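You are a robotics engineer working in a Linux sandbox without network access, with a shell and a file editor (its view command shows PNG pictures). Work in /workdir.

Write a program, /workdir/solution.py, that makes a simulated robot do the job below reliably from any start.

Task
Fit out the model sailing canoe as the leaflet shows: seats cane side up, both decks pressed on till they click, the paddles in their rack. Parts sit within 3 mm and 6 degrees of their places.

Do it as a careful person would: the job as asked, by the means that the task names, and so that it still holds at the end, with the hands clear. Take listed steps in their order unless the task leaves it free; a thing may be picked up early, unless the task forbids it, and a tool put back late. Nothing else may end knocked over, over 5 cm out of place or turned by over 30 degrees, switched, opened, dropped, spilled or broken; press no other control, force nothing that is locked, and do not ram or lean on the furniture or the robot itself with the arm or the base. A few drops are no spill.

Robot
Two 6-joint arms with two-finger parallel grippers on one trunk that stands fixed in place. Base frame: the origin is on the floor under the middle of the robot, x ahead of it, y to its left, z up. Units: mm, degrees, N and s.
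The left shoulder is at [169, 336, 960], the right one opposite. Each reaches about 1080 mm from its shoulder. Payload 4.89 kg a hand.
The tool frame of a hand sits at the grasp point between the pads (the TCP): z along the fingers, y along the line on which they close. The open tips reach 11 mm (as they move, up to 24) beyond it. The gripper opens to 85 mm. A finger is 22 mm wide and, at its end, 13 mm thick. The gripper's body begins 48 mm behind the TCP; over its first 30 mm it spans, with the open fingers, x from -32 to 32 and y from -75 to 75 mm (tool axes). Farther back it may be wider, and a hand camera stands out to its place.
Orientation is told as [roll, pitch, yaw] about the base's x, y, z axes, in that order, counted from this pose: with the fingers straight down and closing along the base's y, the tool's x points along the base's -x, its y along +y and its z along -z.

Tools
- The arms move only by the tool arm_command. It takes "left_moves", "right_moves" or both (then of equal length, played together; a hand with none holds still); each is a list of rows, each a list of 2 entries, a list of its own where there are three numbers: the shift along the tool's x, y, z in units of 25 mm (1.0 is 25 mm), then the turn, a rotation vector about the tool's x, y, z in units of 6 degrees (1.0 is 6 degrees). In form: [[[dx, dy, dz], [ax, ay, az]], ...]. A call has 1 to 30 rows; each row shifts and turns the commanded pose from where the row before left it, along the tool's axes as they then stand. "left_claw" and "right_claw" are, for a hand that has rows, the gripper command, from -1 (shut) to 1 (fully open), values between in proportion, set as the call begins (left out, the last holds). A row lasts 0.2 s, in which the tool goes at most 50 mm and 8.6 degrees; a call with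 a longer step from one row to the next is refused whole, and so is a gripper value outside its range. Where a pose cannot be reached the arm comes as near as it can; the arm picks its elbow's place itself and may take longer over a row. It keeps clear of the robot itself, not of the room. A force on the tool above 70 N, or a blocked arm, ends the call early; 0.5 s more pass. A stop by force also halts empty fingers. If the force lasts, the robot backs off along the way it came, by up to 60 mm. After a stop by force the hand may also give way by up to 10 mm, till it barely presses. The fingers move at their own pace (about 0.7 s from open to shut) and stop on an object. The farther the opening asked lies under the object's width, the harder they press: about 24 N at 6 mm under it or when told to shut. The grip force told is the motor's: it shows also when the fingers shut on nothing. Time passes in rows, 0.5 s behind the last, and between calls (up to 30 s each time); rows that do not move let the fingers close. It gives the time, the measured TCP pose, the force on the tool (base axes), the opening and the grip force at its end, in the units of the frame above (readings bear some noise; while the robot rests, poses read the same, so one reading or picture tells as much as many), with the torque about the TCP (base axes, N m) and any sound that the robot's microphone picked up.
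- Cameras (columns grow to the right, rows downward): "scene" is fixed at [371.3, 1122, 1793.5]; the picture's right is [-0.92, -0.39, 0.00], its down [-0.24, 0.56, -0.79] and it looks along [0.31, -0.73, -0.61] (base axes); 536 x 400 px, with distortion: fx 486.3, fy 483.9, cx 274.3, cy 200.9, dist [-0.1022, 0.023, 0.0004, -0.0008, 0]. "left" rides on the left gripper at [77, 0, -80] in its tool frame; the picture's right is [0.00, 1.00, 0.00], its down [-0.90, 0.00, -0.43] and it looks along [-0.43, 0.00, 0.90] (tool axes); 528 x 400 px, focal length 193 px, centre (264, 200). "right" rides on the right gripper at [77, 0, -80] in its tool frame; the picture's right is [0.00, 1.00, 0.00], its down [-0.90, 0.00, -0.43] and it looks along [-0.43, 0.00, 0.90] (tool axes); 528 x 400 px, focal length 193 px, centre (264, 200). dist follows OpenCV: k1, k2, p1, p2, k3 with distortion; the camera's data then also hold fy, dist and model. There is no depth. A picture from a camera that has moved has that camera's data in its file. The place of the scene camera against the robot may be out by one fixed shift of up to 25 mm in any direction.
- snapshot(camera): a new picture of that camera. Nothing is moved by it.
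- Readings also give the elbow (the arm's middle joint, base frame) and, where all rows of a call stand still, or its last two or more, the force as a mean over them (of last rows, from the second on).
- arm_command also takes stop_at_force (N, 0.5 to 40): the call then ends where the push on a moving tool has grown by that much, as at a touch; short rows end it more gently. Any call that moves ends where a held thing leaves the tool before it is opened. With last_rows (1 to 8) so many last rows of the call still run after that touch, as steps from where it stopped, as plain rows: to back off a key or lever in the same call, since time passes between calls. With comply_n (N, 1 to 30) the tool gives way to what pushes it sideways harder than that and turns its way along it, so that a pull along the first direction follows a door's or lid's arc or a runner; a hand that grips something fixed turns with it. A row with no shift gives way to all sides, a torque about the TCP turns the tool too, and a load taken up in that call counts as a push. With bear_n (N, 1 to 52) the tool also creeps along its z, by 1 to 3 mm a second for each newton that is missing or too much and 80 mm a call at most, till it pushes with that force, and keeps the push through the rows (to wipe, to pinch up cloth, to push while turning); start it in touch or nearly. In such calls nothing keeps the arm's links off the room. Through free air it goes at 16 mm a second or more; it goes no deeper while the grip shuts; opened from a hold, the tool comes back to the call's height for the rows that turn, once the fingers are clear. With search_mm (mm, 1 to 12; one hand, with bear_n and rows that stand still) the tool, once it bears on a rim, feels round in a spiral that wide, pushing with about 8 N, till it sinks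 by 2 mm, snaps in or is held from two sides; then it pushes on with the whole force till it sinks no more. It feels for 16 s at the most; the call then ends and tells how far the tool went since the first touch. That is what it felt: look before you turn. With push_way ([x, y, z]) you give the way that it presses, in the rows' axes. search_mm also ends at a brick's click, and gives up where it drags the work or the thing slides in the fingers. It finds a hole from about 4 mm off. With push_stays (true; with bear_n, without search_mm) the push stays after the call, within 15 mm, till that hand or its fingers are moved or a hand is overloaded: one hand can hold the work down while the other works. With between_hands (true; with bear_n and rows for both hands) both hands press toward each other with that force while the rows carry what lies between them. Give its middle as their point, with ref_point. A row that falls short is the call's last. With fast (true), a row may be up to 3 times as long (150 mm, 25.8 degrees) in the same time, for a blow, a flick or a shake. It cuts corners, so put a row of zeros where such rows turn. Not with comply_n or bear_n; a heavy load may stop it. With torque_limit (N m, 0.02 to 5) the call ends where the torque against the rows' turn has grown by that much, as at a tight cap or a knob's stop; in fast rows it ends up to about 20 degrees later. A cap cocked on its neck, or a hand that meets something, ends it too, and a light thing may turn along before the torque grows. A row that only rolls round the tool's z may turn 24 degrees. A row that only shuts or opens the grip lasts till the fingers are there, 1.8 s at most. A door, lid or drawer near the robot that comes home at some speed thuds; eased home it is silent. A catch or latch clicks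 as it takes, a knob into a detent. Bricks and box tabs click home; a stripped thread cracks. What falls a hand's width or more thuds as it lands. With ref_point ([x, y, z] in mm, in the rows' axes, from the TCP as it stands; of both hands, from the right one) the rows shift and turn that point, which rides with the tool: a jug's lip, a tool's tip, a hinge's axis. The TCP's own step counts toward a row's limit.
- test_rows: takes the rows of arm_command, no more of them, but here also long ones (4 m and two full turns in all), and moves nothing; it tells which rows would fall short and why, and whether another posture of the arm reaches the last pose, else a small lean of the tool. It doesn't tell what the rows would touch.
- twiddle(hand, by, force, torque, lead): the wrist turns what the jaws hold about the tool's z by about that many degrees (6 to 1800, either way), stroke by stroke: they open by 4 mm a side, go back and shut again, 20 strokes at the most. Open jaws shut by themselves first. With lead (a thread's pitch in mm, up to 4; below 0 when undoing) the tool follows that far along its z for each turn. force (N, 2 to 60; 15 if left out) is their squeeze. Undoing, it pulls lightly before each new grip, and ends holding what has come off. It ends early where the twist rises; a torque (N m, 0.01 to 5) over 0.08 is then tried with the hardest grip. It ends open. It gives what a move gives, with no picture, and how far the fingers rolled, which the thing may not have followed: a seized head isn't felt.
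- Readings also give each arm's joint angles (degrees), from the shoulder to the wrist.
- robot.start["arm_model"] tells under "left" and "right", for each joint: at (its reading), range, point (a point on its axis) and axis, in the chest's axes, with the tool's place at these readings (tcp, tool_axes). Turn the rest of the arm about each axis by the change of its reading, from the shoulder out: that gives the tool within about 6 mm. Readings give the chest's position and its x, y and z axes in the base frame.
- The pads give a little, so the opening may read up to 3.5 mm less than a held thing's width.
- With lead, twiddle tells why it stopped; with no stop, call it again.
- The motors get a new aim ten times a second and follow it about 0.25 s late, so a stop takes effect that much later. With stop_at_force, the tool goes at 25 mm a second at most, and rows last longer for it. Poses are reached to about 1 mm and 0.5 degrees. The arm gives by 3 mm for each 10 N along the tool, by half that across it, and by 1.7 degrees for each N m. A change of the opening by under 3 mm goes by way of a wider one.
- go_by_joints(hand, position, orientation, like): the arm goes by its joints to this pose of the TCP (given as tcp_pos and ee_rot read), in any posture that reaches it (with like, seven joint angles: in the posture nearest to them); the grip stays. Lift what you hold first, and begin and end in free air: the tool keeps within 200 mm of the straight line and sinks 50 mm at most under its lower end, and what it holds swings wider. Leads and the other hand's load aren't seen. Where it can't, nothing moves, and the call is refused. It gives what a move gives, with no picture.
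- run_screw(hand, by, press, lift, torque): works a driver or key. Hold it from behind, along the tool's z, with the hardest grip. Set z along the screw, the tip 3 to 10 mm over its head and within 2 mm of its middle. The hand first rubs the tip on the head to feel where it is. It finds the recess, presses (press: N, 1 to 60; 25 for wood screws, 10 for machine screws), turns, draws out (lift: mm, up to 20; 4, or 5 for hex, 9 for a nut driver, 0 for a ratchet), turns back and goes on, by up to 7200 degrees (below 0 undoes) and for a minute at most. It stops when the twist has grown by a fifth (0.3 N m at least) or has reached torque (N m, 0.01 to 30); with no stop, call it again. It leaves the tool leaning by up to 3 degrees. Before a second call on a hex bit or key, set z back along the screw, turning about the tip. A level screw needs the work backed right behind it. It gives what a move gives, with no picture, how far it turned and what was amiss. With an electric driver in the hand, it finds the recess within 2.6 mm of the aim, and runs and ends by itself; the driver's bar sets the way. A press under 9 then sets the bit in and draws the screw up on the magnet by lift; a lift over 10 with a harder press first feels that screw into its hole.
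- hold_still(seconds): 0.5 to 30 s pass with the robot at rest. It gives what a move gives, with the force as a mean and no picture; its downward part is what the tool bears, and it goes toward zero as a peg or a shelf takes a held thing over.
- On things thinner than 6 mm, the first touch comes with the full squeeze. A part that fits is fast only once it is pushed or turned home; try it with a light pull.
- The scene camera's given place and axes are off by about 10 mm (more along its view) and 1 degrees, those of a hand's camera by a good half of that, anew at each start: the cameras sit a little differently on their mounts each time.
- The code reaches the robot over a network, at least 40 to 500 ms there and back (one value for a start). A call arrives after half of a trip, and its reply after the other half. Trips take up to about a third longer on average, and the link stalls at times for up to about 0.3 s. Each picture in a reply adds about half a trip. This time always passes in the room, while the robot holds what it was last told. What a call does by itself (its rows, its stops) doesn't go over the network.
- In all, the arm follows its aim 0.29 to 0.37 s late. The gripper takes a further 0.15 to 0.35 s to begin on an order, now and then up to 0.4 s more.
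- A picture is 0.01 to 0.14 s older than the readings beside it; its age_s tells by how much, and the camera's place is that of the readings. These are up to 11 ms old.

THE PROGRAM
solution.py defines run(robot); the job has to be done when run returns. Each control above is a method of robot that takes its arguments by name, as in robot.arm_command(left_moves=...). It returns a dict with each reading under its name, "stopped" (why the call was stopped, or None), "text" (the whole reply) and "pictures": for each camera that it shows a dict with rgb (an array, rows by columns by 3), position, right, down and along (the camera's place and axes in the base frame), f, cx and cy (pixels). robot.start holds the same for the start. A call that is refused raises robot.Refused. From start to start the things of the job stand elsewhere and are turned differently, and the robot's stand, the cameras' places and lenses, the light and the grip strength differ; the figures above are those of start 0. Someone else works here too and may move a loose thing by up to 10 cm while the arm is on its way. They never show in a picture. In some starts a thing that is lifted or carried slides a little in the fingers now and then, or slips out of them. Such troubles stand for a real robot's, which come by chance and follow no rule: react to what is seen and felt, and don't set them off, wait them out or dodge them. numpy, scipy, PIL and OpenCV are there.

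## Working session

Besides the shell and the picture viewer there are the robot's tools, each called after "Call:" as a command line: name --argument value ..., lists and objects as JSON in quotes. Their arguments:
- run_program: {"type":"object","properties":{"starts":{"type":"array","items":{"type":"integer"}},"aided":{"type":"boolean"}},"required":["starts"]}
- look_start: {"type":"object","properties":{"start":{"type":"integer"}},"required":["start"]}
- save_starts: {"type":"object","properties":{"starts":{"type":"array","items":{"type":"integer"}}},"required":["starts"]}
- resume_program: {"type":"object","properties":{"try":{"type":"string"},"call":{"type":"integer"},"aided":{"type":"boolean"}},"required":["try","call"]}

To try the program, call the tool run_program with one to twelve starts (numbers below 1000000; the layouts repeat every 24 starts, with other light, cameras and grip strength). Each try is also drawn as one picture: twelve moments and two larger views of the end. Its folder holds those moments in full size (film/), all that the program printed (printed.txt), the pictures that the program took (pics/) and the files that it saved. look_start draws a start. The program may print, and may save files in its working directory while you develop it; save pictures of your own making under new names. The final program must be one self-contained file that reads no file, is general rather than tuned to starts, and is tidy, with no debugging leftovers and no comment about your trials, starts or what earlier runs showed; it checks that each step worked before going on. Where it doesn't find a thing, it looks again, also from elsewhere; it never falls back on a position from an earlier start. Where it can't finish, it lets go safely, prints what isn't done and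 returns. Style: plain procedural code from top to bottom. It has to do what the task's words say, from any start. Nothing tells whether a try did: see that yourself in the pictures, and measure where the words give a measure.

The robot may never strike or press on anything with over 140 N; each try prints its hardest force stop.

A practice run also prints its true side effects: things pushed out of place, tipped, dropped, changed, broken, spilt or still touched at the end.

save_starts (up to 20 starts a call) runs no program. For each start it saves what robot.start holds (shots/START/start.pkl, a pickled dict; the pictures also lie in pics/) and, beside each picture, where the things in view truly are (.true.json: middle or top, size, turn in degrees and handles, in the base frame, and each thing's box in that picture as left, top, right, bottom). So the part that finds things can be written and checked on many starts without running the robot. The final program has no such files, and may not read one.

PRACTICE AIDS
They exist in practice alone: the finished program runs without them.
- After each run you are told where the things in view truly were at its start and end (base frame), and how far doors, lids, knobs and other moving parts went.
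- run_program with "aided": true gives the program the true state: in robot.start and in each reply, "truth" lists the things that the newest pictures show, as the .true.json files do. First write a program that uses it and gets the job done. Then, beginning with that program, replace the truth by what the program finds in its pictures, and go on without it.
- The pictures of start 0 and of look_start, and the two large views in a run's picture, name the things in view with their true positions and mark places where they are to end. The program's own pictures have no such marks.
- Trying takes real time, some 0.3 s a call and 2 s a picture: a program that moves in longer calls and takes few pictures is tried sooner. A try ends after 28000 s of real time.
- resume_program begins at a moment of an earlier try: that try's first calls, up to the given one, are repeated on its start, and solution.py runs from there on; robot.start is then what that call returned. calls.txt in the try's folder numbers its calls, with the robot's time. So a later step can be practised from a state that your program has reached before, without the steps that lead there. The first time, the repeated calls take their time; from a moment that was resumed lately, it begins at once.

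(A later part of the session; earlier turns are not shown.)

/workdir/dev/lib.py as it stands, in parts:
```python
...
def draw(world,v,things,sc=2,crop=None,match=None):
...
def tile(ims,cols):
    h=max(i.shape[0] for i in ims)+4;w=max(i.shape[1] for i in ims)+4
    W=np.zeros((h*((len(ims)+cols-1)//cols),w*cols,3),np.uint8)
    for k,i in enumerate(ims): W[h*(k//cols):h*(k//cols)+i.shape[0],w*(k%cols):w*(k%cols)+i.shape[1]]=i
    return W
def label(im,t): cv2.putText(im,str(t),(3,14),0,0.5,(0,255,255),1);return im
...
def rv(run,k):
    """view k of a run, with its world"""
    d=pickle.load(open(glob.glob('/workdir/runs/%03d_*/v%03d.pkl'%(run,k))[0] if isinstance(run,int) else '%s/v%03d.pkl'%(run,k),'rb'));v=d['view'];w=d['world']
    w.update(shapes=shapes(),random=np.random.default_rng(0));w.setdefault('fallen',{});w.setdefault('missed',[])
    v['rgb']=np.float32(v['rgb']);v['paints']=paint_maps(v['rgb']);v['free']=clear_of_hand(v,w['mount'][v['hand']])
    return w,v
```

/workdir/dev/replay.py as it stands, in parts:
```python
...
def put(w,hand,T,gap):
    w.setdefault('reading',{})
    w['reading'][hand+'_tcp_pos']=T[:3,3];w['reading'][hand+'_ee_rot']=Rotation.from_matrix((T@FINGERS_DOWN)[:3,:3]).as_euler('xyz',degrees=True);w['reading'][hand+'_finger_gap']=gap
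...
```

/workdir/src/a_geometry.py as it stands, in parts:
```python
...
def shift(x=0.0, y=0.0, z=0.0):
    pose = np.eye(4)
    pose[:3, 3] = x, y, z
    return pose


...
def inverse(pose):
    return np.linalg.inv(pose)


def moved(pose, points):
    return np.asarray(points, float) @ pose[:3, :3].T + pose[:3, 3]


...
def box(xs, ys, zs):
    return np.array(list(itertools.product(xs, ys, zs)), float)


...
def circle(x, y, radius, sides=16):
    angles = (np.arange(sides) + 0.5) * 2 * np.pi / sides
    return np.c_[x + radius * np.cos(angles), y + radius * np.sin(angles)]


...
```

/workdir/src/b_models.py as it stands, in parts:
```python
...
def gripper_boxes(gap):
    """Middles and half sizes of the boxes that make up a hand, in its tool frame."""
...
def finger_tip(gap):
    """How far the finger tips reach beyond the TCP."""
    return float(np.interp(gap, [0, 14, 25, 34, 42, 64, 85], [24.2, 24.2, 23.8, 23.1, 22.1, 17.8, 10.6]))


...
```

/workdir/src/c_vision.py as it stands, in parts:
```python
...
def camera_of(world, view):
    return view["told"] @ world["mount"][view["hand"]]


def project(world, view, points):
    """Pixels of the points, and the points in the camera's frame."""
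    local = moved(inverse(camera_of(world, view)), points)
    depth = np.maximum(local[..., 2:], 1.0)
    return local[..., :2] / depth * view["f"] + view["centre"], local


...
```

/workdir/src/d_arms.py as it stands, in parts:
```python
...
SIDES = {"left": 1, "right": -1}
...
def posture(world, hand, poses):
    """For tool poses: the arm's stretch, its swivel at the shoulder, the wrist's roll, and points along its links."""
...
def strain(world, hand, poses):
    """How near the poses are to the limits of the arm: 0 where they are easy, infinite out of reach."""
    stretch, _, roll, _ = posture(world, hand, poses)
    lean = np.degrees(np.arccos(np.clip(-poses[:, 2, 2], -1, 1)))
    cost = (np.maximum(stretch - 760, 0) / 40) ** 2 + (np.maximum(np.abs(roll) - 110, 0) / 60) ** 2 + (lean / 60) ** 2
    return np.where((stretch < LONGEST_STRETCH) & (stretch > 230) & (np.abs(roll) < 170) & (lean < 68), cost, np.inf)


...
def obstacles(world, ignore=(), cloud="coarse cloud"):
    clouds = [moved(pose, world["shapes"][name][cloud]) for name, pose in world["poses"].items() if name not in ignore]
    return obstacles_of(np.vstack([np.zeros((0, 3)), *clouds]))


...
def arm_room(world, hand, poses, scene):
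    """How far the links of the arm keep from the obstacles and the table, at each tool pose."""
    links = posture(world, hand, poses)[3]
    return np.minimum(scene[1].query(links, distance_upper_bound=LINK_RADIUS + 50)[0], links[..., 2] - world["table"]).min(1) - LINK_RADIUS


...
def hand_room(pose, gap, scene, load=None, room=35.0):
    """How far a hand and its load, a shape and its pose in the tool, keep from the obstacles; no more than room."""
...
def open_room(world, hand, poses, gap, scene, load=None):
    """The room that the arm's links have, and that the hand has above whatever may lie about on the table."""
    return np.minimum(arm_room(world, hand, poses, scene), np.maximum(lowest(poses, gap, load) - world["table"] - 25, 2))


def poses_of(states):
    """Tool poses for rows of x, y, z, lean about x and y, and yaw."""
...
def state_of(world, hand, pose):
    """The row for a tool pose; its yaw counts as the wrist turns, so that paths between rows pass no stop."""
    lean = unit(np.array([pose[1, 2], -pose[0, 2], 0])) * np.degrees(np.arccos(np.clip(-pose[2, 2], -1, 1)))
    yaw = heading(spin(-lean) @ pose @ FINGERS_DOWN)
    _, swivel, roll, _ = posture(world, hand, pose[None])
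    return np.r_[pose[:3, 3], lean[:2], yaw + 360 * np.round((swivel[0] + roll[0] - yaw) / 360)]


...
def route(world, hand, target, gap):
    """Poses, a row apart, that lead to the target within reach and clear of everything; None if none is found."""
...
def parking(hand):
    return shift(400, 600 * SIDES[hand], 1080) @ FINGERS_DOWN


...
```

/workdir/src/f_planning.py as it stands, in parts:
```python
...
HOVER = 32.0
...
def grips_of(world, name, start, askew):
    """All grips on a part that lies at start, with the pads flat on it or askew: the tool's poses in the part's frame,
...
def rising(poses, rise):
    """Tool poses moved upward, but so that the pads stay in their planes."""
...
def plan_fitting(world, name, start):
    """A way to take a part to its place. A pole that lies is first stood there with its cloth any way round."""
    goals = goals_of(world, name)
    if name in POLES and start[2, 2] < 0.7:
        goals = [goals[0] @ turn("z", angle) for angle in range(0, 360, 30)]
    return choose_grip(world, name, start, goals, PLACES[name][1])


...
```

```bash
cd /workdir && F='\*\*|   !|plan|=====|take|insert|set down'; for s in 105; do echo "### $s"; awk '/HARNESS/{f=1} f' runs/034_start$s/log.txt | grep -E "$F" | grep -v "\*\* fallen"| cut -c1-215 | head -60; done
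```

```text
### 105
[ 681  884 p104] ** HARNESS drops fore paddle at [782.7  37.5 871.7] hull [697.7  59.2]
[ 688  888 p104] ** travel failed right [779.4 100.4 941.4] [784.1  61.7 970.8]
[ 688  888 p104] ** insert failed
[ 690  890 p104] ** DROPPED fore paddle [ 783.9   60.8 1040.8]
[ 783 1003 p118] ** located fore paddle True (array([809.9,  75.8, 751.1]), [-0.81, -0.58, -0.02]) truth [([810.0, 76.0, 751.0], 172.0, 91), ([780.0, 172.0, 826.0], 90.0, 0)]
[ 783 1003 p118] plan fore paddle None
[ 783 1011 p118] plan fore paddle ('left', 'cost 3.0 w 18 open 30', array([836.9, 137.6, 763.7, -22.3,  53.9,  94.9]), 'to', array([755.9, 107.3, 891.5,   0. , -66. ,   0.1]), 'tip 0')
[ 783 1011 p118] plan fore paddle ('left', 'cost 15.0 w 6 open 12', array([815.1,  89.8, 777.2, -24.1,  10.5, -95.3]), 'to', array([ 758.3,  333.2,  763.3,  -26.7,  -43.2, -100.4]), 'tip 90')
[ 815 1034 p119]    ! left ['stop_at_force'] ['stopped in row 10 (left hand): the force on the tool changed by as much as was asked; the commanded pose now l'] gap 11.5 [815.7, 89.5, 779.1]
[ 818 1035 p119] ** take failed fore paddle gap 11.5
[ 915 1189 p133] ** located fore paddle True (array([809.9,  75.5, 751.1]), [-0.81, -0.59, -0.02]) truth [([810.0, 76.0, 751.0], 172.0, 91), ([780.0, 172.0, 826.0], 90.0, 0)]
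[ 915 1190 p133] plan fore paddle None
[ 915 1204 p133] plan fore paddle ('left', 'cost 3.0 w 18 open 30', array([836.8, 137.4, 763.7, -22.3,  53.7,  94.8]), 'to', array([755.9, 107.3, 891.5,   0. , -66. ,   0.1]), 'tip 0')
[ 915 1204 p133] plan fore paddle ('left', 'cost 17.6 w 6 open 12', array([815. ,  89.5, 777.2, -24.2,  10.5, -95.3]), 'to', array([ 758.3,  333.2,  763.3,  -26.6,  -43.1, -100.3]), 'tip 90')
[ 957 1245 p134] ** take failed fore paddle gap 12.1
[1057 1396 p148] ** located fore paddle True (array([811.8,  74.3, 745.2]), [-0.0, -1.0, 0.0]) truth [([812.0, 76.0, 743.0], 178.0, 89), ([780.0, 172.0, 826.0], 90.0, 0)]
[1057 1397 p148] plan fore paddle None
[1057 1554 p148] plan fore paddle None
[1057 1556 p148] ** plan drag fore paddle ('left', array([811.8,  74.3, 772.3,   0. ,  -0. ,   0. ]), array([24.5,  4.9,  0. ]))
[1119 1600 p148] ** drag fore paddle True
[1139 1639 p151] ** located fore paddle True (array([835.4,  79.3, 744.1]), [0.0, 1.0, 0.01]) truth [([836.0, 80.0, 743.0], 178.0, 89), ([780.0, 172.0, 826.0], 90.0, 0)]
[1139 1641 p151] plan fore paddle None
[1139 1643 p151] plan fore paddle ('left', 'cost 4.7 w 18 open 30', array([837.5, 151.2, 767.7, -35.7,   1.3,  88.5]), 'to', array([756.4, 107.3, 899. ,   0. , -54. ,   0.1]), 'tip 0')
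[1139 1643 p151] plan fore paddle ('left', 'cost 1.5 w 18 open 30', array([837.1, 137.1, 767.5,  12.3,  -0.1,  88.3]), 'to', array([857.7, 137.1, 768.2,  12. ,  -0. ,  90. ]), 'tip 90')
[1177 1687 p154] take fore paddle gap 18.1
[1188 1698 p154] set down [857.7  13.7 745. ]
[1219 1733 p157] ** located fore paddle True (array([857.7,  79.7, 743.7]), [0.0, 1.0, 0.0]) truth [([858.0, 80.0, 743.0], 180.0, 89), ([780.0, 172.0, 826.0], 90.0, 0)]
[1219 1734 p157] plan fore paddle ('left', 'cost 4.5 w 18 open 30', array([858. , 151.7, 767. , -35.9,   0.2,  89.8]), 'to', array([756.4, 107.3, 899. ,   0. , -54. ,   0.1]), 'tip 0')
[1227 1777 p157] ** no route left [858.  151.7 799. ] [ 400.8  600.3 1080.8]
[1227 1777 p157] ** travel failed left [858.  151.7 799. ] [ 400.8  600.3 1080.8]
[1227 1777 p157] ** take failed fore paddle gap 25.8
[1342 1933 p171] ** located fore paddle True (array([857.6,  79.6, 743.8]), [0.0, -1.0, 0.01]) truth [([858.0, 80.0, 743.0], 180.0, 89), ([780.0, 172.0, 826.0], 90.0, 0)]
[1342 1933 p171] plan fore paddle ('left', 'cost 4.7 w 18 open 30', array([857.8, 151.5, 767.4, -35.7,   0. ,  89.8]), 'to', array([756.4, 107.3, 899. ,   0. , -54. ,   0.1]), 'tip 0')
[1353 1965 p171] ** no route left [857.7 151.5 799.4] [ 402.4  601.2 1080.8]
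[1353 1965 p171] ** travel failed left [857.7 151.5 799.4] [ 402.4  601.2 1080.8]
[1353 1965 p171] ** take failed fore paddle gap 25.8
[1463 2095 p185] ** located fore paddle True (array([857.7,  79.7, 743.7]), [-0.0, -1.0, 0.0]) truth [([858.0, 80.0, 743.0], 180.0, 89), ([780.0, 172.0, 826.0], 90.0, 0)]
[1463 2095 p185] plan fore paddle ('left', 'cost 4.4 w 18 open 30', array([858. , 144. , 767.7, -23.8,   0.2,  89.8]), 'to', array([755.9, 107.3, 891.5,   0. , -66. ,   0.1]), 'tip 0')
[1472 2113 p185] ** no route left [858.1 144.  799.7] [ 400.8  600.2 1080.6]
[1472 2113 p185] ** travel failed left [858.1 144.  799.7] [ 400.8  600.2 1080.6]
[1472 2113 p185] ** take failed fore paddle gap 25.8
[1583 2251 p199] ** located fore paddle True (array([857.5,  79.6, 744. ]), [0.01, -1.0, 0.0]) truth [([858.0, 80.0, 743.0], 180.0, 89), ([780.0, 172.0, 826.0], 90.0, 0)]
[1583 2251 p199] plan fore paddle ('left', 'cost 5.1 w 18 open 30', array([857.6, 151.5, 767.4, -35.8,  -0.2,  89.7]), 'to', array([756.4, 107.3, 899. ,   0. , -54. ,   0.1]), 'tip 0')
[1594 2271 p199] ** no route left [857.4 151.5 799.4] [ 399.1  598.6 1081.9]
[1594 2271 p199] ** travel failed left [857.4 151.5 799.4] [ 399.1  598.6 1081.9]
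[1594 2271 p199] ** take failed fore paddle gap 25.8
[1705 2389 p213] ** located fore paddle True (array([857.6,  79.5, 744.2]), [-0.0, 1.0, 0.0]) truth [([858.0, 80.0, 743.0], 180.0, 89), ([780.0, 172.0, 826.0], 90.0, 0)]
[1705 2390 p213] plan fore paddle ('left', 'cost 4.7 w 18 open 30', array([857.7, 151.5, 767.4, -36. ,   0.1,  89.8]), 'to', array([756.4, 107.3, 899. ,   0. , -54. ,   0.1]), 'tip 0')
[1714 2410 p213] ** no route left [857.7 151.5 799.4] [ 399.7  599.9 1080.8]
[1714 2410 p213] ** travel failed left [857.7 151.5 799.4] [ 399.7  599.9 1080.8]
[1714 2410 p213] ** take failed fore paddle gap 25.8
[1826 2531 p227] ** located fore paddle True (array([857.6,  79.6, 743.9]), [0.01, -1.0, 0.01]) truth [([858.0, 80.0, 743.0], 180.0, 89), ([780.0, 172.0, 826.0], 90.0, 0)]
[1826 2532 p227] plan fore paddle ('left', 'cost 5.2 w 18 open 30', array([857.5, 151.4, 767.8, -35.5,  -0.3,  89.8]), 'to', array([756.4, 107.3, 899. ,   0. , -54. ,   0.1]), 'tip 0')
[1838 2550 p227] ** no route left [857.3 151.4 799.8] [ 399.1  600.  1080.3]
[1838 2550 p227] ** travel failed left [857.3 151.4 799.8] [ 399.1  600.  1080.3]
[1838 2550 p227] ** take failed fore paddle gap 25.8
[1950 2683 p241] ** located fore paddle True (array([857.6,  79.1, 743.8]), [0.0, -1.0, 0.0]) truth [([858.0, 80.0, 743.0], 180.0, 89), ([780.0, 172.0, 826.0], 90.0, 0)]
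[1950 2683 p241] plan fore paddle ('left', 'cost 4.6 w 18 open 30', array([857.8, 151.1, 767.2, -35.8,   0.1,  89.9]), 'to', array([756.4, 107.3, 899. ,   0. , -54. ,   0.1]), 'tip 0')
[1962 2697 p241] ** no route left [857.8 151.1 799.2] [ 399.   599.8 1080.1]
[1962 2697 p241] ** travel failed left [857.8 151.1 799.2] [ 399.   599.8 1080.1]
```

```bash
cd /workdir && F='\*\*|   !|plan|=====|take|insert|set down'; for s in 103 106; do echo "### $s"; awk '/HARNESS drops pennant/{f=1} f' runs/034_start$s/log.txt | grep -E "$F" | cut -c1-190 | head -24; done; echo "### 101"; grep -A3 HARNESS runs/034_start101/log.txt | cut -c1-200
```

```text
### 103
[1084 1360 p154] ** HARNESS drops pennant at [784.4 -66.6 900.2] hull [697.9 -39.5]
[1086 1361 p154]    ! right [] ['heard: thud'] gap 10.7 [768.7, -70.5, 950.1]
[1091 1365 p154] ** travel failed right [699.6 137.3 948.5] [768.4 -69.6 974.5]
[1091 1365 p154] ** insert failed
[1092 1366 p154] ** DROPPED pennant [ 769.1  -70.1 1043.2]
[1146 1496 p165] ** fallen pennant NOT FOUND False truth [([764.0, -34.0, 766.0], -138.0, 66)]
[1213 1622 p176] ** fallen pennant found (array([750.3, -34.6, 761.8]), [-0.93, -0.12, -0.36]) truth [([764.0, -34.0, 766.0], -138.0, 66)]
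[1256 1668 p179] ** located pennant True (array([ 676.1, -138.9,  818.3]), [0.72, -0.31, 0.62]) truth [([764.0, -34.0, 766.0], -138.0, 66)]
[1256 1669 p179] plan pennant None
[1256 1756 p179] plan pennant None
[1256 1756 p179] ** plan drag pennant None
[1256 1756 p179] ** drag pennant False
[1341 1871 p190] ** fallen pennant found (array([ 696.4, -123.8,  865.6]), [-0.99, 0.12, -0.06]) truth [([764.0, -34.0, 766.0], -138.0, 66)]
[1438 1996 p204] ** fallen pennant found (array([755.5, -39.5, 759.8]), [-0.89, 0.06, -0.46]) truth [([764.0, -34.0, 766.0], -138.0, 66)]
[1536 2111 p218] ** fallen pennant NOT FOUND False truth [([764.0, -34.0, 766.0], -138.0, 66)]
[1600 2207 p229] ** fallen pennant found (array([750.7, -34.4, 766.9]), [-0.86, -0.12, -0.49]) truth [([764.0, -34.0, 766.0], -138.0, 66)]
[1637 2245 p232] ** located pennant True (array([750.8, -34.9, 765.3]), [-0.87, -0.12, -0.48]) truth [([764.0, -34.0, 766.0], -138.0, 66)]
[1637 2245 p232] plan pennant None
[1637 2279 p232] plan pennant None
[1637 2279 p232] ** plan drag pennant None
[1637 2279 p232] ** drag pennant False
[1717 2372 p243] ** fallen pennant found (array([ 698.6, -126.6,  865.7]), [-1.0, -0.01, -0.01]) truth [([764.0, -34.0, 766.0], -138.0, 66)]
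[1751 2402 p246] ** located pennant True (array([755.5, -37.4, 777.6]), [-0.64, 0.23, -0.73]) truth [([764.0, -34.0, 766.0], -138.0, 66)]
[1751 2402 p246] plan pennant None
### 106
[1152 1431 p151] ** HARNESS drops pennant at [794.1 -22.1 901.6] hull [698.1  59.8]
[1154 1433 p151]    ! right [] ['heard: thud'] gap 10.3 [775.6, -10.5, 949.0]
[1159 1436 p151] ** travel failed right [694.8 236.5 948.1] [774.9 -11.6 974.2]
[1159 1436 p151] ** insert failed
[1159 1450 p151] ** no route right [ 774.9  -11.6 1044.2] [774.9 -11.6 974.2]
[1166 1467 p151] ** no route right [ 774.9  -11.6 1044.2] [773.9  -9.8 998.7]
[1166 1467 p151] ** DROPPED pennant [773.9  -9.8 998.7]
[1227 1597 p162] ** fallen pennant found (array([762.4,  34.1, 761.3]), [-0.0, 1.0, -0.0]) truth [([762.0, 36.0, 760.0], 3.0, 90)]
[1329 1752 p176] ** fallen pennant found (array([762.3,  34.2, 761.4]), [-0.0, 1.0, 0.0]) truth [([762.0, 36.0, 760.0], 3.0, 90)]
[1369 1803 p179] ** located pennant True (array([777.9,  36.2, 777.7]), [1.0, 0.01, 0.01]) truth [([762.0, 36.0, 760.0], 3.0, 90)]
[1369 1805 p179] plan pennant None
[1369 1834 p179] plan pennant None
[1369 1837 p179] ** plan drag pennant ('left', array([ 783.9,   38.8,  804.5,   20. ,    0. , -150. ]), array([  4.9, -24.5,   0. ]))
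[1412 1868 p179] ** drag pennant True
[1433 1896 p182] ** located pennant True (array([773.6,  29.9, 749.4]), [-1.0, 0.0, 0.0]) truth [([757.0, 30.0, 760.0], 3.0, 90)]
[1433 1896 p182] plan pennant None
[1433 1920 p182] plan pennant None
[1433 1941 p182] plan pennant None
[1433 1945 p182] plan pennant None
[1433 1945 p182] ** plan drag pennant None
[1433 1945 p182] ** drag pennant False
[1525 2055 p193] ** fallen pennant found (array([773.4,  30.3, 746.9]), [-1.0, 0.01, 0.01]) truth [([757.0, 30.0, 760.0], 3.0, 90)]
[1559 2090 p196] ** located pennant True (array([773.1,  30.3, 746.6]), [-1.0, 0.0, 0.0]) truth [([757.0, 30.0, 760.0], 3.0, 90)]
[1559 2090 p196] plan pennant None
### 101
[ 855 1061 p116] ** HARNESS drops mast at [723.3 -78.1 942. ] hull [698.4  10. ]
[ 857 1063 p116]    ! right [] ['heard: thud, thud'] gap 12.3 [719.5, -128.5, 1041.4]
[ 862 1066 p116] ** travel failed right [ 698.5 -108.  1034.3] [ 721.  -128.2 1066.2]
[ 862 1066 p116] ** insert failed
```

```bash
cd /workdir/dev && export OMP_NUM_THREADS=1 OPENBLAS_NUM_THREADS=1 && cat > n1.py <<'E'
from replay import *
w,v=rv('/workdir/runs/034_start105',156)
n='fore paddle'
print({k:moved(P,w['shapes'][k]['middle']).round() for k,P in w['poses'].items()})
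for h in SIDES: put(w,h,parking(h),26)
P=w['poses'][n];print(P)
p=plan_fitting(w,n,P);print(p['hand'],p['cost'],p['opening'])
T=rising(P@p['grip'],HOVER);sc=obstacles(w)
print(state_of(w,'left',T),state_of(w,'left',parking('left')))
for dz in (0,20,40,80,120,160,200):
    Q=shift(z=dz)@T
    print(dz,'arm',arm_room(w,'left',Q[None],sc),'open',open_room(w,'left',Q[None],30,sc),'hand',hand_room(Q,30,sc),'strain',strain(w,'left',Q[None]),posture(w,'left',Q[None])[:3])
print(posture(w,'left',T[None])[3].round())
print(T)
t=time.time();print(route(w,'left',T,30) is not None,time.time()-t)
E
python3 n1.py; sed -n 1,162p ../src/b_models.py
```

```text
{'hull': array([722.,  59., 790.]), 'leaflet': array([1069.,  224.,  879.]), 'rest': array([875., 339., 749.]), 'block': array([ 868., -185.,  752.]), 'mast': array([858., -85., 839.]), 'aft paddle': array([779., 171., 827.]), 'pennant': array([ 877., -286.,  783.]), 'floor board': array([698.,  59., 784.]), 'long seat': array([698.,   2., 814.]), 'short seat': array([698., 171., 814.]), 'bow deck': array([ 698., -120.,  827.]), 'stern deck': array([697., 239., 827.]), 'yoke': array([698.,  60., 815.]), 'mast thwart': array([698., -58., 814.]), 'fore paddle': array([857.,  79., 746.])}
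[[ -1.     0.     0.01 856.98]
 [  0.01  -0.     1.    13.39]
 [  0.     1.     0.   745.76]
 [  0.     0.     0.     1.  ]]
left 4.565424827020383 30.0
[857.83 150.87 801.17 -35.92   0.23  89.66] [ 400.  600. 1080.    0.   -0.    0.]
0 arm [157.67] open [9.71] hand 2.7937012 strain [0.36] (array([698.89]), array([0.49]), array([88.97]))
20 arm [177.67] open [29.71] hand 1.7965393 strain [0.36] (array([700.26]), array([0.49]), array([88.97]))
40 arm [197.67] open [49.71] hand 1.7159653 strain [0.36] (array([702.21]), array([0.49]), array([88.97]))
80 arm [237.67] open [89.71] hand 15.025211 strain [0.36] (array([707.78]), array([0.49]), array([88.97]))
120 arm [277.67] open [129.71] hand 35.0 strain [0.36] (array([715.54]), array([0.49]), array([88.97]))
160 arm [317.67] open [169.71] hand 35.0 strain [0.36] (array([725.43]), array([0.49]), array([88.97]))
200 arm [357.67] open [209.71] hand 35.0 strain [0.36] (array([737.36]), array([0.49]), array([88.97]))
[[[ 859.  266.  961.]
  [ 859.  293.  997.]
  [ 809.  292.  998.]
  [ 759.  292.  998.]
  [ 758.  337.  998.]
  [ 758.  381.  998.]
  [ 758.  426.  998.]
  [ 714.  426. 1023.]
  [ 671.  425. 1049.]
  [ 628.  425. 1074.]
  [ 584.  424. 1099.]
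  [ 541.  424. 1124.]
  [ 497.  424. 1150.]
  [ 454.  423. 1175.]]]
[[ -0.    -1.    -0.   857.83]
 [ -0.81   0.01  -0.59 150.87]
 [  0.59   0.    -0.81 801.17]
 [  0.     0.     0.     1.  ]]
False 7.010890007019043

# ---------------------------------------------------------------- the kit

PAINTS = [None, "table", "tan", "brown", "brass", "blue", "ash", "cedar", "white", "red", "dark"]
EDGE_KINDS = ["sharp", "round", "patch"]
TABLE_HEIGHT = 740.0
WORK_AREA = np.array([(560, -800), (1250, 700)])
GUNWALE = 74.0


def beam(y):
    """Half the hull's width at the gunwale, y from its middle."""
    return 46.0 * (1 - (np.abs(y) / 228.2) ** 2.4)


def hull_model():
    """Origin on the table under the hull's middle; x points to the rack, y to the stern."""
    rough, lines = [], []
    section = [(0.0, 39.5), (0.5, 39.5), (0.78, 43.0), (0.94, 54.0), (1.0, 70.0)]
    for side, y0 in itertools.product((-1, 1), range(-150, 150, 50)):
        for (f0, z0), (f1, z1) in zip(section, section[1:]):
            rough.append((np.array([(side * (f * (beam(y) - 2.3) + out * f), y, z - out * (1.01 - f))
                                    for y in (y0, y0 + 50) for f, z in ((f0, z0), (f1, z1)) for out in (0, 3.5)]), "cedar"))
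        rough.append((prism([(side * (beam(y) + out), y) for y in (y0, y0 + 50) for out in (-2.2, 2)], (70, GUNWALE)), "brown"))
    for end in (-1, 1):
        ys = end * np.linspace(150, 209, 6)
        rough.append((prism([(side * (beam(y) - 2.4), y) for y in ys for side in (-1, 1)], (72, GUNWALE)), "tan"))
        rough.append((prism([(side * (beam(y) + 2), y) for y in ys for side in (-1, 1)], (48, GUNWALE - 0.1)), "brown"))
        rough.append((box((-4.5, 4.5), (end * 167, end * 187), (GUNWALE, 78.5)), "tan"))
        rough.append((np.array([(x, end * y, z) for x in (-4, 4) for y, z in ((210, 50), (210, 76), (228, 98), (237, 95), (228, 60))]), "brown"))
        rough.append((prism(circle(0, end * 55, 2.2, 6), (39.5, 50)), "brass"))
        plate = [(-end * (beam(y) - 2.4), y) for y in ys[::-1]] + [(end * (beam(y) - 2.4), y) for y in ys]
        lines += line(np.array(plate), GUNWALE, "tan", closed=False)
        ys = end * np.linspace(-210, 210, 29)
        lines += line(np.c_[end * (beam(ys) + 2), ys], GUNWALE, "brown", closed=False, rim=True)
    for y in (48, 112):
        lines += line(rectangle(79.5, 84.5, y - 12.5, y + 12.5), 35.5, "dark")
    lines += line(circle(0, -118, 5.0, 8)[::-1], 49.2, "tan")
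    for xs, ys, zs, paint in (((-9.8, 9.8), (-127.8, -108.2), (39.5, 49.2), "tan"),
                              ((-47.7, 96.7), (-149.6, 149.6), (0, 17.0), "white")):
        rough.append((box(xs, ys, zs), paint))
        lines += line(rectangle(*xs, *ys), zs[1], paint, rim=True)
    shape = model([(box((73.3, 90.7), (20.4, 139.6), (17.0, 35.5)), "brown")], lines, rough, step=4.0)
    faces = shape["faces"][shape["faces"][:, 5] > 0.5]
    shape["faces"] = faces[~hidden_by(shape, np.eye(4), np.array([0, 0, 900.0]), faces[:, :3])]
    pick_samples(shape, 250)
    pockets = [(box((side * x, side * beam(y)), (y - half, y + half), (60, GUNWALE)), "cedar") for side in (-1, 1)
               for x, y, half in ((26, 112, 16.5), (38, 0, 10.5), (34.5, -58, 16.5), (24.5, -118, 13.5))]
    shape["cloud"] = np.vstack([shape["cloud"], model(pockets, step=4.0)["cloud"]])
    return shape


def plank_model(length, width, thickness, paint, bevel, holes=(), radius=0.0):
    """Origin in the middle; x runs along it."""
    solid = box((-length / 2, length / 2), (-width / 2, width / 2), (-thickness / 2, thickness / 2))
    lines = [edge for x in holes for edge in line(circle(x, 0, radius, 8)[::-1], thickness / 2, paint)]
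    return model([(solid, paint)], lines, step=2.5, bevel=bevel)


def deck_model(knob):
    """Origin under the knob; x points to the narrow end."""
    outline = [(y - 177, side * (beam(y) + 2)) for y in (151, 179, 207) for side in (-1, 1)]
    return model([(prism(outline, (0.2, 7.9)), "brown"), (prism(circle(0, 0, knob), (7.9, 24)), "brass")],
                 step=2.5, bevel=1.3)


def paddle_model():
    """Origin at the blade's end; the blade is wide along x."""
    blade = np.vstack([box((-12, 12), (-2, 2), (0, 42)), box((-3, 3), (-2, 2), (64, 64))])
    handle = np.vstack([box((-x, x), (-y, y), (125.5 - z, 125.5 + z)) for x, y, z in ((9, 2.5, 4), (7.5, 4, 4), (7.5, 2.5, 5.5))])
    return model([(blade, "ash"), (prism(circle(0, 0, 3, 12), (64, 120)), "ash"), (handle, "ash")], step=2.5, bevel=0.5, sunk=30)


def mast_model():
    """Origin at the foot; the sail points along x."""
    boom = prism(circle(-69, 0, 2.5, 8), (4, 104)) @ turn("y", 90)[:3, :3].T
    sail = np.array([(x, y, z) for x, z in ((4, 72), (102, 72), (4, 167)) for y in (-0.4, 0.4)])
    return model([(prism(circle(0, 0, 4, 12), (0, 190)), "tan"), (boom, "tan")], rough=[(sail, None)], step=3.0, sunk=40)


def pennant_model():
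    """Origin at the foot; the flag points along x."""
    flag = np.array([(x, y, z) for x, z in ((3, 41), (34, 51), (3, 61)) for y in (-0.4, 0.4)])
    return model([(prism(circle(0, 0, 3, 12), (0, 75)), "tan"), (flag, "red")], step=2.0, sunk=16)


def rest_model():
    rails = [(box((-140, 140), (y - 3, y + 3), (6, 16)), "blue") for y in (-24, 24)]
    return model([(box((-140, 140), (-40, 40), (1, 6)), "blue"), *rails], step=4.0)


def block_model():
    return model([(box((-110, 110), (-30, 30), (0, 22)), "blue")], step=4.0)


def leaflet_model():
    """A tent card; its printed side faces -x."""
    front, whole = (np.array([(x, y, z) for x, z in section for y in (-210, 210)]) for section in
                    (((-96, 0), (57, 265), (58, 263), (-94, 0)), ((-93, 0), (58, 262), (96, 0))))
    shape = model([(front, "white")], rough=[(whole, None)], step=10.0)
    shape["faces"] = shape["faces"][shape["faces"][:, 3] < 0]
    pick_samples(shape)
    return shape


def gripper_boxes(gap):
    """Middles and half sizes of the boxes that make up a hand, in its tool frame."""
    tip, inner = finger_tip(gap), gap / 2
    outer = min(inner + 44, 76)
    sided = [(11, inner, inner + 7, tip - 37.5, tip), (11, inner, inner + 13.5, tip - 37.5, tip - 6),
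             (19.5, inner, inner + 14, tip - 60, tip - 38), (13.5, inner, inner + 22, tip - 60, tip - 37),
             (13.5, inner, inner + 32, tip - 60, tip - 44), (15, inner, outer, tip - 80, tip - 54),
             (19.5, 20, max(outer, 68), -95, tip - 72)]
    spans = [(-x, x, *sorted((side * y0, side * y1)), z0, z1) for x, y0, y1, z0, z1 in sided for side in (-1, 1)]
    spans += [(-32, 32, -40, 40, -103, -48), (-56, -32, -19, 19, -120, -83), (38, 99, -15, 15, -120, -83),
              (-40, 40, -40, 40, -200, -103)]
    spans = np.array(spans, float).reshape(-1, 3, 2)
    return spans.mean(2), (spans[..., 1] - spans[..., 0]) / 2


def finger_tip(gap):
    """How far the finger tips reach beyond the TCP."""
    return float(np.interp(gap, [0, 14, 25, 34, 42, 64, 85], [24.2, 24.2, 23.8, 23.1, 22.1, 17.8, 10.6]))


def build_shapes():
    paddle = paddle_model()
    return {"hull": hull_model(), "rest": rest_model(), "block": block_model(), "leaflet": leaflet_model(),
            "floor board": plank_model(149.6, 25.7, 9, "tan", 0.6, (-55, 55), 3.15),
            "short seat": plank_model(62.7, 25.9, 8, "tan", 1.3), "long seat": plank_model(79, 25.9, 8, "tan", 1.3),
            "yoke": plank_model(85.7, 14, 8, "brown", 1.5), "mast thwart": plank_model(61, 20, 8, "brown", 1.2, (0,), 5.2),
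            "bow deck": deck_model(7.5), "stern deck": deck_model(8.0),
            "fore paddle": paddle, "aft paddle": paddle, "mast": mast_model(), "pennant": pennant_model()}


# How the tall parts stand in their block.
IN_BLOCK = {"mast": shift(-45, 0, 6) @ turn("z", 180) @ turn("y", 3.6),
            "fore paddle": shift(0, 0, 6) @ turn("z", 90) @ turn("x", -2),
            "aft paddle": shift(41, 0, 6) @ turn("z", 90) @ turn("x", -2),
            "pennant": shift(85.5, 0, 6) @ turn("y", 2.3)}


# Each part in the leaflet's order: its pose in the hull, and how far it sinks in.
PLACES = {"floor board": (shift(0, 0, 44) @ turn("z", 90), 10.5),
          "short seat": (shift(0, 112, 73), 5.0),
          "yoke": (shift(0, 0, 73), 5.0),
          "long seat": (shift(0, -58, 73), 5.0),
          "mast thwart": (shift(0, -118, 73), 5.0),
          "bow deck": (shift(0, -177, GUNWALE) @ turn("z", -90), 4.5),
          "stern deck": (shift(0, 177, GUNWALE) @ turn("z", 90), 4.5),
          "aft paddle": (shift(82, 112, 20.5) @ turn("z", 90), 15.0),
          "fore paddle": (shift(82, 48, 20.5) @ turn("z", 90), 15.0),
          "mast": (shift(0, -118, 40) @ turn("z", 90), 37.0),
          "pennant": (shift(0, 177, 83) @ turn("z", 90), 15.0)}
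# How far a pole leans toward its cloth when it stands in its place, and which later part holds an earlier one in.
LEANS = {"mast": 2.4, "pennant": 1.5}
HELD_IN_BY = {"floor board": "yoke", "mast thwart": "mast", "stern deck": "pennant"}
SEATS = ["long seat", "short seat"]
PLANKS = ["floor board", *SEATS, "yoke", "mast thwart"]
DECKS = ["bow deck", "stern deck"]
PADDLES = ["fore paddle", "aft paddle"]
POLES = ["mast", "pennant"]
```

```bash
cd /workdir/dev && export OMP_NUM_THREADS=1 OPENBLAS_NUM_THREADS=1 && cat > n2.py <<'E'
from replay import *
w,v=rv('/workdir/runs/034_start138',217)
T=v['tool'];print(state_of(w,'right',T))
T=shift(z=793.9-T[2,3])@T
mid,half=gripper_boxes(20)
for n,P in w['poses'].items():
    pts=moved(inverse(T),moved(P,w['shapes'][n]['cloud']))
    d=np.linalg.norm(np.maximum(np.abs(pts[:,None]-mid)-half,0),axis=2)
    i,j=np.unravel_index(d.argmin(),d.shape)
    if d.min()<40: print(n,d.min().round(1),'pt tool',pts[i],'base',moved(T,pts[i]),'box',mid[j]-half[j],mid[j]+half[j])
print('arm',arm_room(w,'right',T[None],obstacles(w)),posture(w,'right',T[None])[3][0,:8].round())
cv2.imwrite('/tmp/a.png',draw(w,v,{'mast':w['poses']['mast'],'hull':w['poses']['hull']},2))
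E
python3 n2.py; grep -n "" ../runs/034_start138/calls.txt | sed -n 1,3p; ls ../runs/034_start138/film; grep -h "stopped in row 3" ../runs/034_start138/*.txt | head -3 | cut -c1-600
```

```text
[ 804.1  -175.9   799.6    11.78  -21.03   29.94]
hull 0.0 pt tool [ 94.28  11.31 -85.55] base [ 693.46 -226.2   833.44] box [  38.  -15. -120.] [ 99.  15. -83.]
block 28.5 pt tool [ -5.64 -44.87  36.87] base [ 844.05 -204.87  762.76] box [-11.   -23.5  -13.52] [ 11.   -10.    17.98]
bow deck 12.4 pt tool [ 31.85  68.06 -47.17] base [ 728.22 -140.84  823.63] box [-19.5  20.  -95. ] [ 19.5   68.   -48.02]
mast thwart 22.9 pt tool [ 23.64  88.08 -37.74] base [ 728.09 -117.85  818.28] box [-19.5  20.  -95. ] [ 19.5   68.   -48.02]
mast 21.1 pt tool [20.1   1.19 40.85] base [ 802.17 -175.89  748.4 ] box [-11.    10.   -13.52] [11.   17.   23.98]
arm [171.24] [[ 734. -215.  974.]
 [ 718. -224. 1015.]
 [ 672. -228.  996.]
 [ 626. -233.  977.]
 [ 630. -277.  977.]
 [ 634. -322.  977.]
 [ 638. -366.  977.]
 [ 602. -370. 1013.]]
1:1 3.6 s arm_command
2:2 3.7 s snapshot
3:3 6.2 s arm_command
00_0s.png
01_61s.png
02_157s.png
03_277s.png
04_432s.png
05_666s.png
06_931s.png
07_1218s.png
08_1507s.png
09_1879s.png
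10_2336s.png
11_2809s.png
[1567 2110 p218]    ! right ['stop_at_force'] ['stopped in row 3 (right hand): the force on the tool changed by as much as was asked; the commanded pose now l'] gap 19.6 [804.6, -175.4, 793.9]
[1810 2452 p247]    ! right ['stop_at_force'] ['stopped in row 3 (right hand): the force on the tool changed by as much as was asked; the commanded pose now l'] gap 19.6 [804.1, -175.2, 794.0]
[1937 2625 p262]    ! right ['stop_at_force'] ['stopped in row 3 (right hand): the force on the tool changed by as much as was asked; the commanded pose now l'] gap 19.6 [803.5, -175.8, 794.0]
```

View /tmp/a.png

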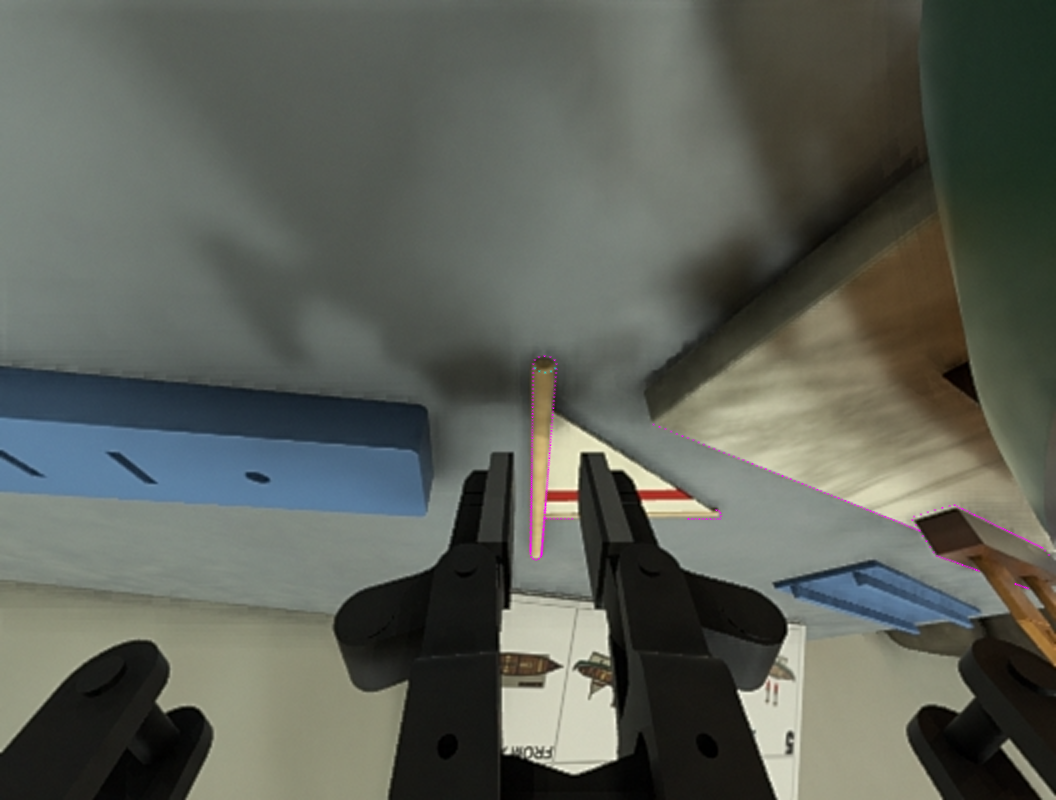

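```bash
cd /workdir/dev && export OMP_NUM_THREADS=1 OPENBLAS_NUM_THREADS=1 && cat > n3.py <<'E'
from replay import *
w,v=rv('/workdir/runs/034_start102',35)
name='floor board'
print({k:moved(P,w['shapes'][k]['middle']).round() for k,P in w['poses'].items()})
for h in SIDES: put(w,h,parking(h),26)
shape, pose, scene = w["shapes"][name], w["poses"][name], obstacles(w, [name], "cloud")
cloud, middle = moved(pose, shape["cloud"]), moved(pose, shape["middle"])
beside = cKDTree(scene[0].T[scene[0][2] > cloud[:, 2].min() + 2])
ways = np.c_[circle(0, 0, 25), np.zeros(16)]
rooms = np.array([[beside.query(cloud + way * share)[0].min() for share in (0, 0.2, 0.6, 1)] for way in ways])
print(np.c_[ways,rooms])
near=cloud[np.linalg.norm(cloud[:, :2] - middle[:2], axis=1) < 8];print(len(near))
touches = poses_of(np.c_[np.zeros((108, 3)), list(itertools.product((-20, 0, 20), (0, -20, -40), range(0, 360, 30)))])
tips = touches[:, :3, :3] @ box((-11, 11), (-7, 7), [finger_tip(0)]).T
touches[:, :3, 3] = np.r_[middle[:2], near[:, 2].max()] - np.array([tip[:, tip[2] < tip[2].min() + 1].mean(1) for tip in tips])
for hand in SIDES:
    s=strain(w,hand,touches);a=arm_room(w,hand,touches,scene)
    for t,x,y in zip(touches,s,a):
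        r=hand_room(t,0,scene)
        if np.isfinite(x) and r>0.9: print(hand,state_of(w,hand,t),round(x,1),'arm',round(y),'hand',round(r,1))
g,rows=grips_of(w,name,pose,False)
P=pose@g
for hand in SIDES:
    s=strain(w,hand,P);a=arm_room(w,hand,P,scene)
    hr=np.array([hand_room(p,o,scene,room=8) if np.isfinite(x) else -1 for p,o,x in zip(P,rows[:,1],s)])
    print(hand,len(P),np.isfinite(s).sum(),(a>8).sum(),(hr>.9).sum(),((hr>.9)&(a>8)).sum())
    for i in np.flatnonzero(hr>.9)[:6]: print('  ',state_of(w,hand,P[i]),a[i].round(),hr[i])
E
python3 n3.py
```

```text
{'hull': array([723., -40., 789.]), 'leaflet': array([1119.,   39.,  878.]), 'rest': array([885., 240., 748.]), 'block': array([ 899., -340.,  751.]), 'mast': array([ 899., -240.,  838.]), 'fore paddle': array([ 898., -337.,  812.]), 'aft paddle': array([ 898., -378.,  812.]), 'pennant': array([ 899., -442.,  783.]), 'long seat': array([866., 139., 761.]), 'short seat': array([855., 384., 748.]), 'bow deck': array([ 703., -349.,  752.]), 'stern deck': array([656., 268., 753.]), 'yoke': array([877., 196., 760.]), 'mast thwart': array([850.,  26., 745.]), 'floor board': array([ 974., -316.,  745.])}
[[ 24.52   4.88   0.    31.91  36.81  46.66  56.45]
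 [ 20.79  13.89   0.    31.91  36.11  44.42  52.78]
 [ 13.89  20.79   0.    31.91  34.75  40.31  46.02]
 [  4.88  24.52   0.    31.91  32.91  34.95  37.1 ]
 [ -4.88  24.52   0.    31.91  30.96  29.1   27.35]
 [-13.89  20.79   0.    31.91  29.2   23.64  18.26]
 [-20.79  13.89   0.    31.91  27.79  19.49  11.25]
 [-24.52   4.88   0.    31.91  27.01  17.24   7.48]
 [-24.52  -4.88   0.    31.91  27.01  17.25   7.43]
 [-20.79 -13.89   0.    31.91  27.79  19.39  11.12]
 [-13.89 -20.79   0.    31.91  29.14  23.56  17.96]
 [ -4.88 -24.52   0.    31.91  30.94  28.92  26.91]
 [  4.88 -24.52   0.    31.91  32.89  34.77  36.66]
 [ 13.89 -20.79   0.    31.91  34.69  40.2   45.7 ]
 [ 20.79 -13.89   0.    31.91  36.08  44.32  52.65]
 [ 24.52  -4.88   0.    31.91  36.81  46.62  56.42]]
57
left 1296 0 1076 0 0
right 1296 516 832 0 0
```

```bash
cd /workdir && for d in runs/02[6-8]_* runs/034_*; do n=$(grep -c "DROPPED" $d/log.txt); h=$(grep -c "HARNESS" $d/log.txt); s=$(grep -c "SLID" $d/log.txt); l=$(grep -c "left the tool" $d/log.txt); [ $n -gt $h ] && echo "$d drops $n harness $h slid $s left $l: $(grep DROPPED $d/log.txt | cut -c17-70 | tr '\n' ';')"; done; ls -d runs/02[6-8]_* runs/034_* | wc -l; cd dev; cat > n4.py <<'E'
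from replay import *
for d,k in (('034_start102',0),('034_start120',0),('034_start105',0)):
    w,_=rv('/workdir/runs/'+d,20)
    vs=[rv('/workdir/runs/'+d,k)[1] for k in range(8)]
    xs,ys=np.meshgrid(np.arange(450,1250,2.),np.arange(800,-900,-2.),indexing='ij')
    pts=np.c_[xs.ravel(),ys.ravel(),np.full(xs.size,w['table'])]
    best=np.full(len(pts),-9.);img=np.zeros((len(pts),3))
    for v in vs:
        px,loc=project(w,v,pts);ok=(loc[:,2]>0)&(px>0).all(1)&(px<(527,399)).all(1)
        i=np.flatnonzero(ok);p=px[i].round().astype(int);fr=v['free'][p[:,1],p[:,0]]>0
        sc=-np.linalg.norm(pts[i,:2]-camera_of(w,v)[:2,3],axis=1)/1000
        u=fr&(sc>best[i]);best[i[u]]=sc[u];img[i[u]]=v['rgb'][p[u,1],p[u,0]]
    im=np.ascontiguousarray(np.uint8(img.reshape(*xs.shape,3))[::-1,:,::-1])
    for x in range(500,1250,100): cv2.putText(im,'-%d'%x,(0,(1248-x)//2+4),0,.4,(0,255,255))
    for y in range(-800,800,100): cv2.putText(im,'|%d'%y,((800-y)//2-2,12),0,.4,(0,255,255))
    label(im,'');print(w['poses']['hull'][:2,3]);globals().setdefault('ims',[]).append(im)
cv2.imwrite('/tmp/a.png',tile(ims,1))
E
python3 n4.py
```

```text
runs/026_start119 drops 1 harness 0 slid 1 left 1: ** DROPPED floor board [697.3   4.7 907.4];
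runs/027_start102 drops 2 harness 0 slid 1 left 2: ** DROPPED floor board [1002.6 -347.1  954.4];** DROPPED floor board [ 990.1 -301.8  800.6];
runs/027_start109 drops 1 harness 0 slid 1 left 1: ** DROPPED short seat [753.2 257.8 965.9];
runs/028_start124 drops 1 harness 0 slid 4 left 1: ** DROPPED long seat [746.    2.6 939.3];
runs/028_start125 drops 1 harness 0 slid 5 left 1:  ** DROPPED mast thwart [879.3  80.7 941.8];
runs/028_start129 drops 1 harness 0 slid 1 left 1:  ** DROPPED pennant [ 878.3 -265.6  932.6];
runs/028_start130 drops 1 harness 0 slid 3 left 1: ** DROPPED short seat [681.4 198.9 959.4];
runs/034_start102 drops 1 harness 0 slid 1 left 1: ** DROPPED floor board [ 993.9 -336.2  962.8];
runs/034_start120 drops 2 harness 1 slid 3 left 1:  ** DROPPED pennant [ 803.9  -10.1 1068. ]; ** DROPPED pennant [874.7   7.7 906.5];
48
[698.24 -39.9 ]
[747.76  10.06]
[697.71  59.22]
```

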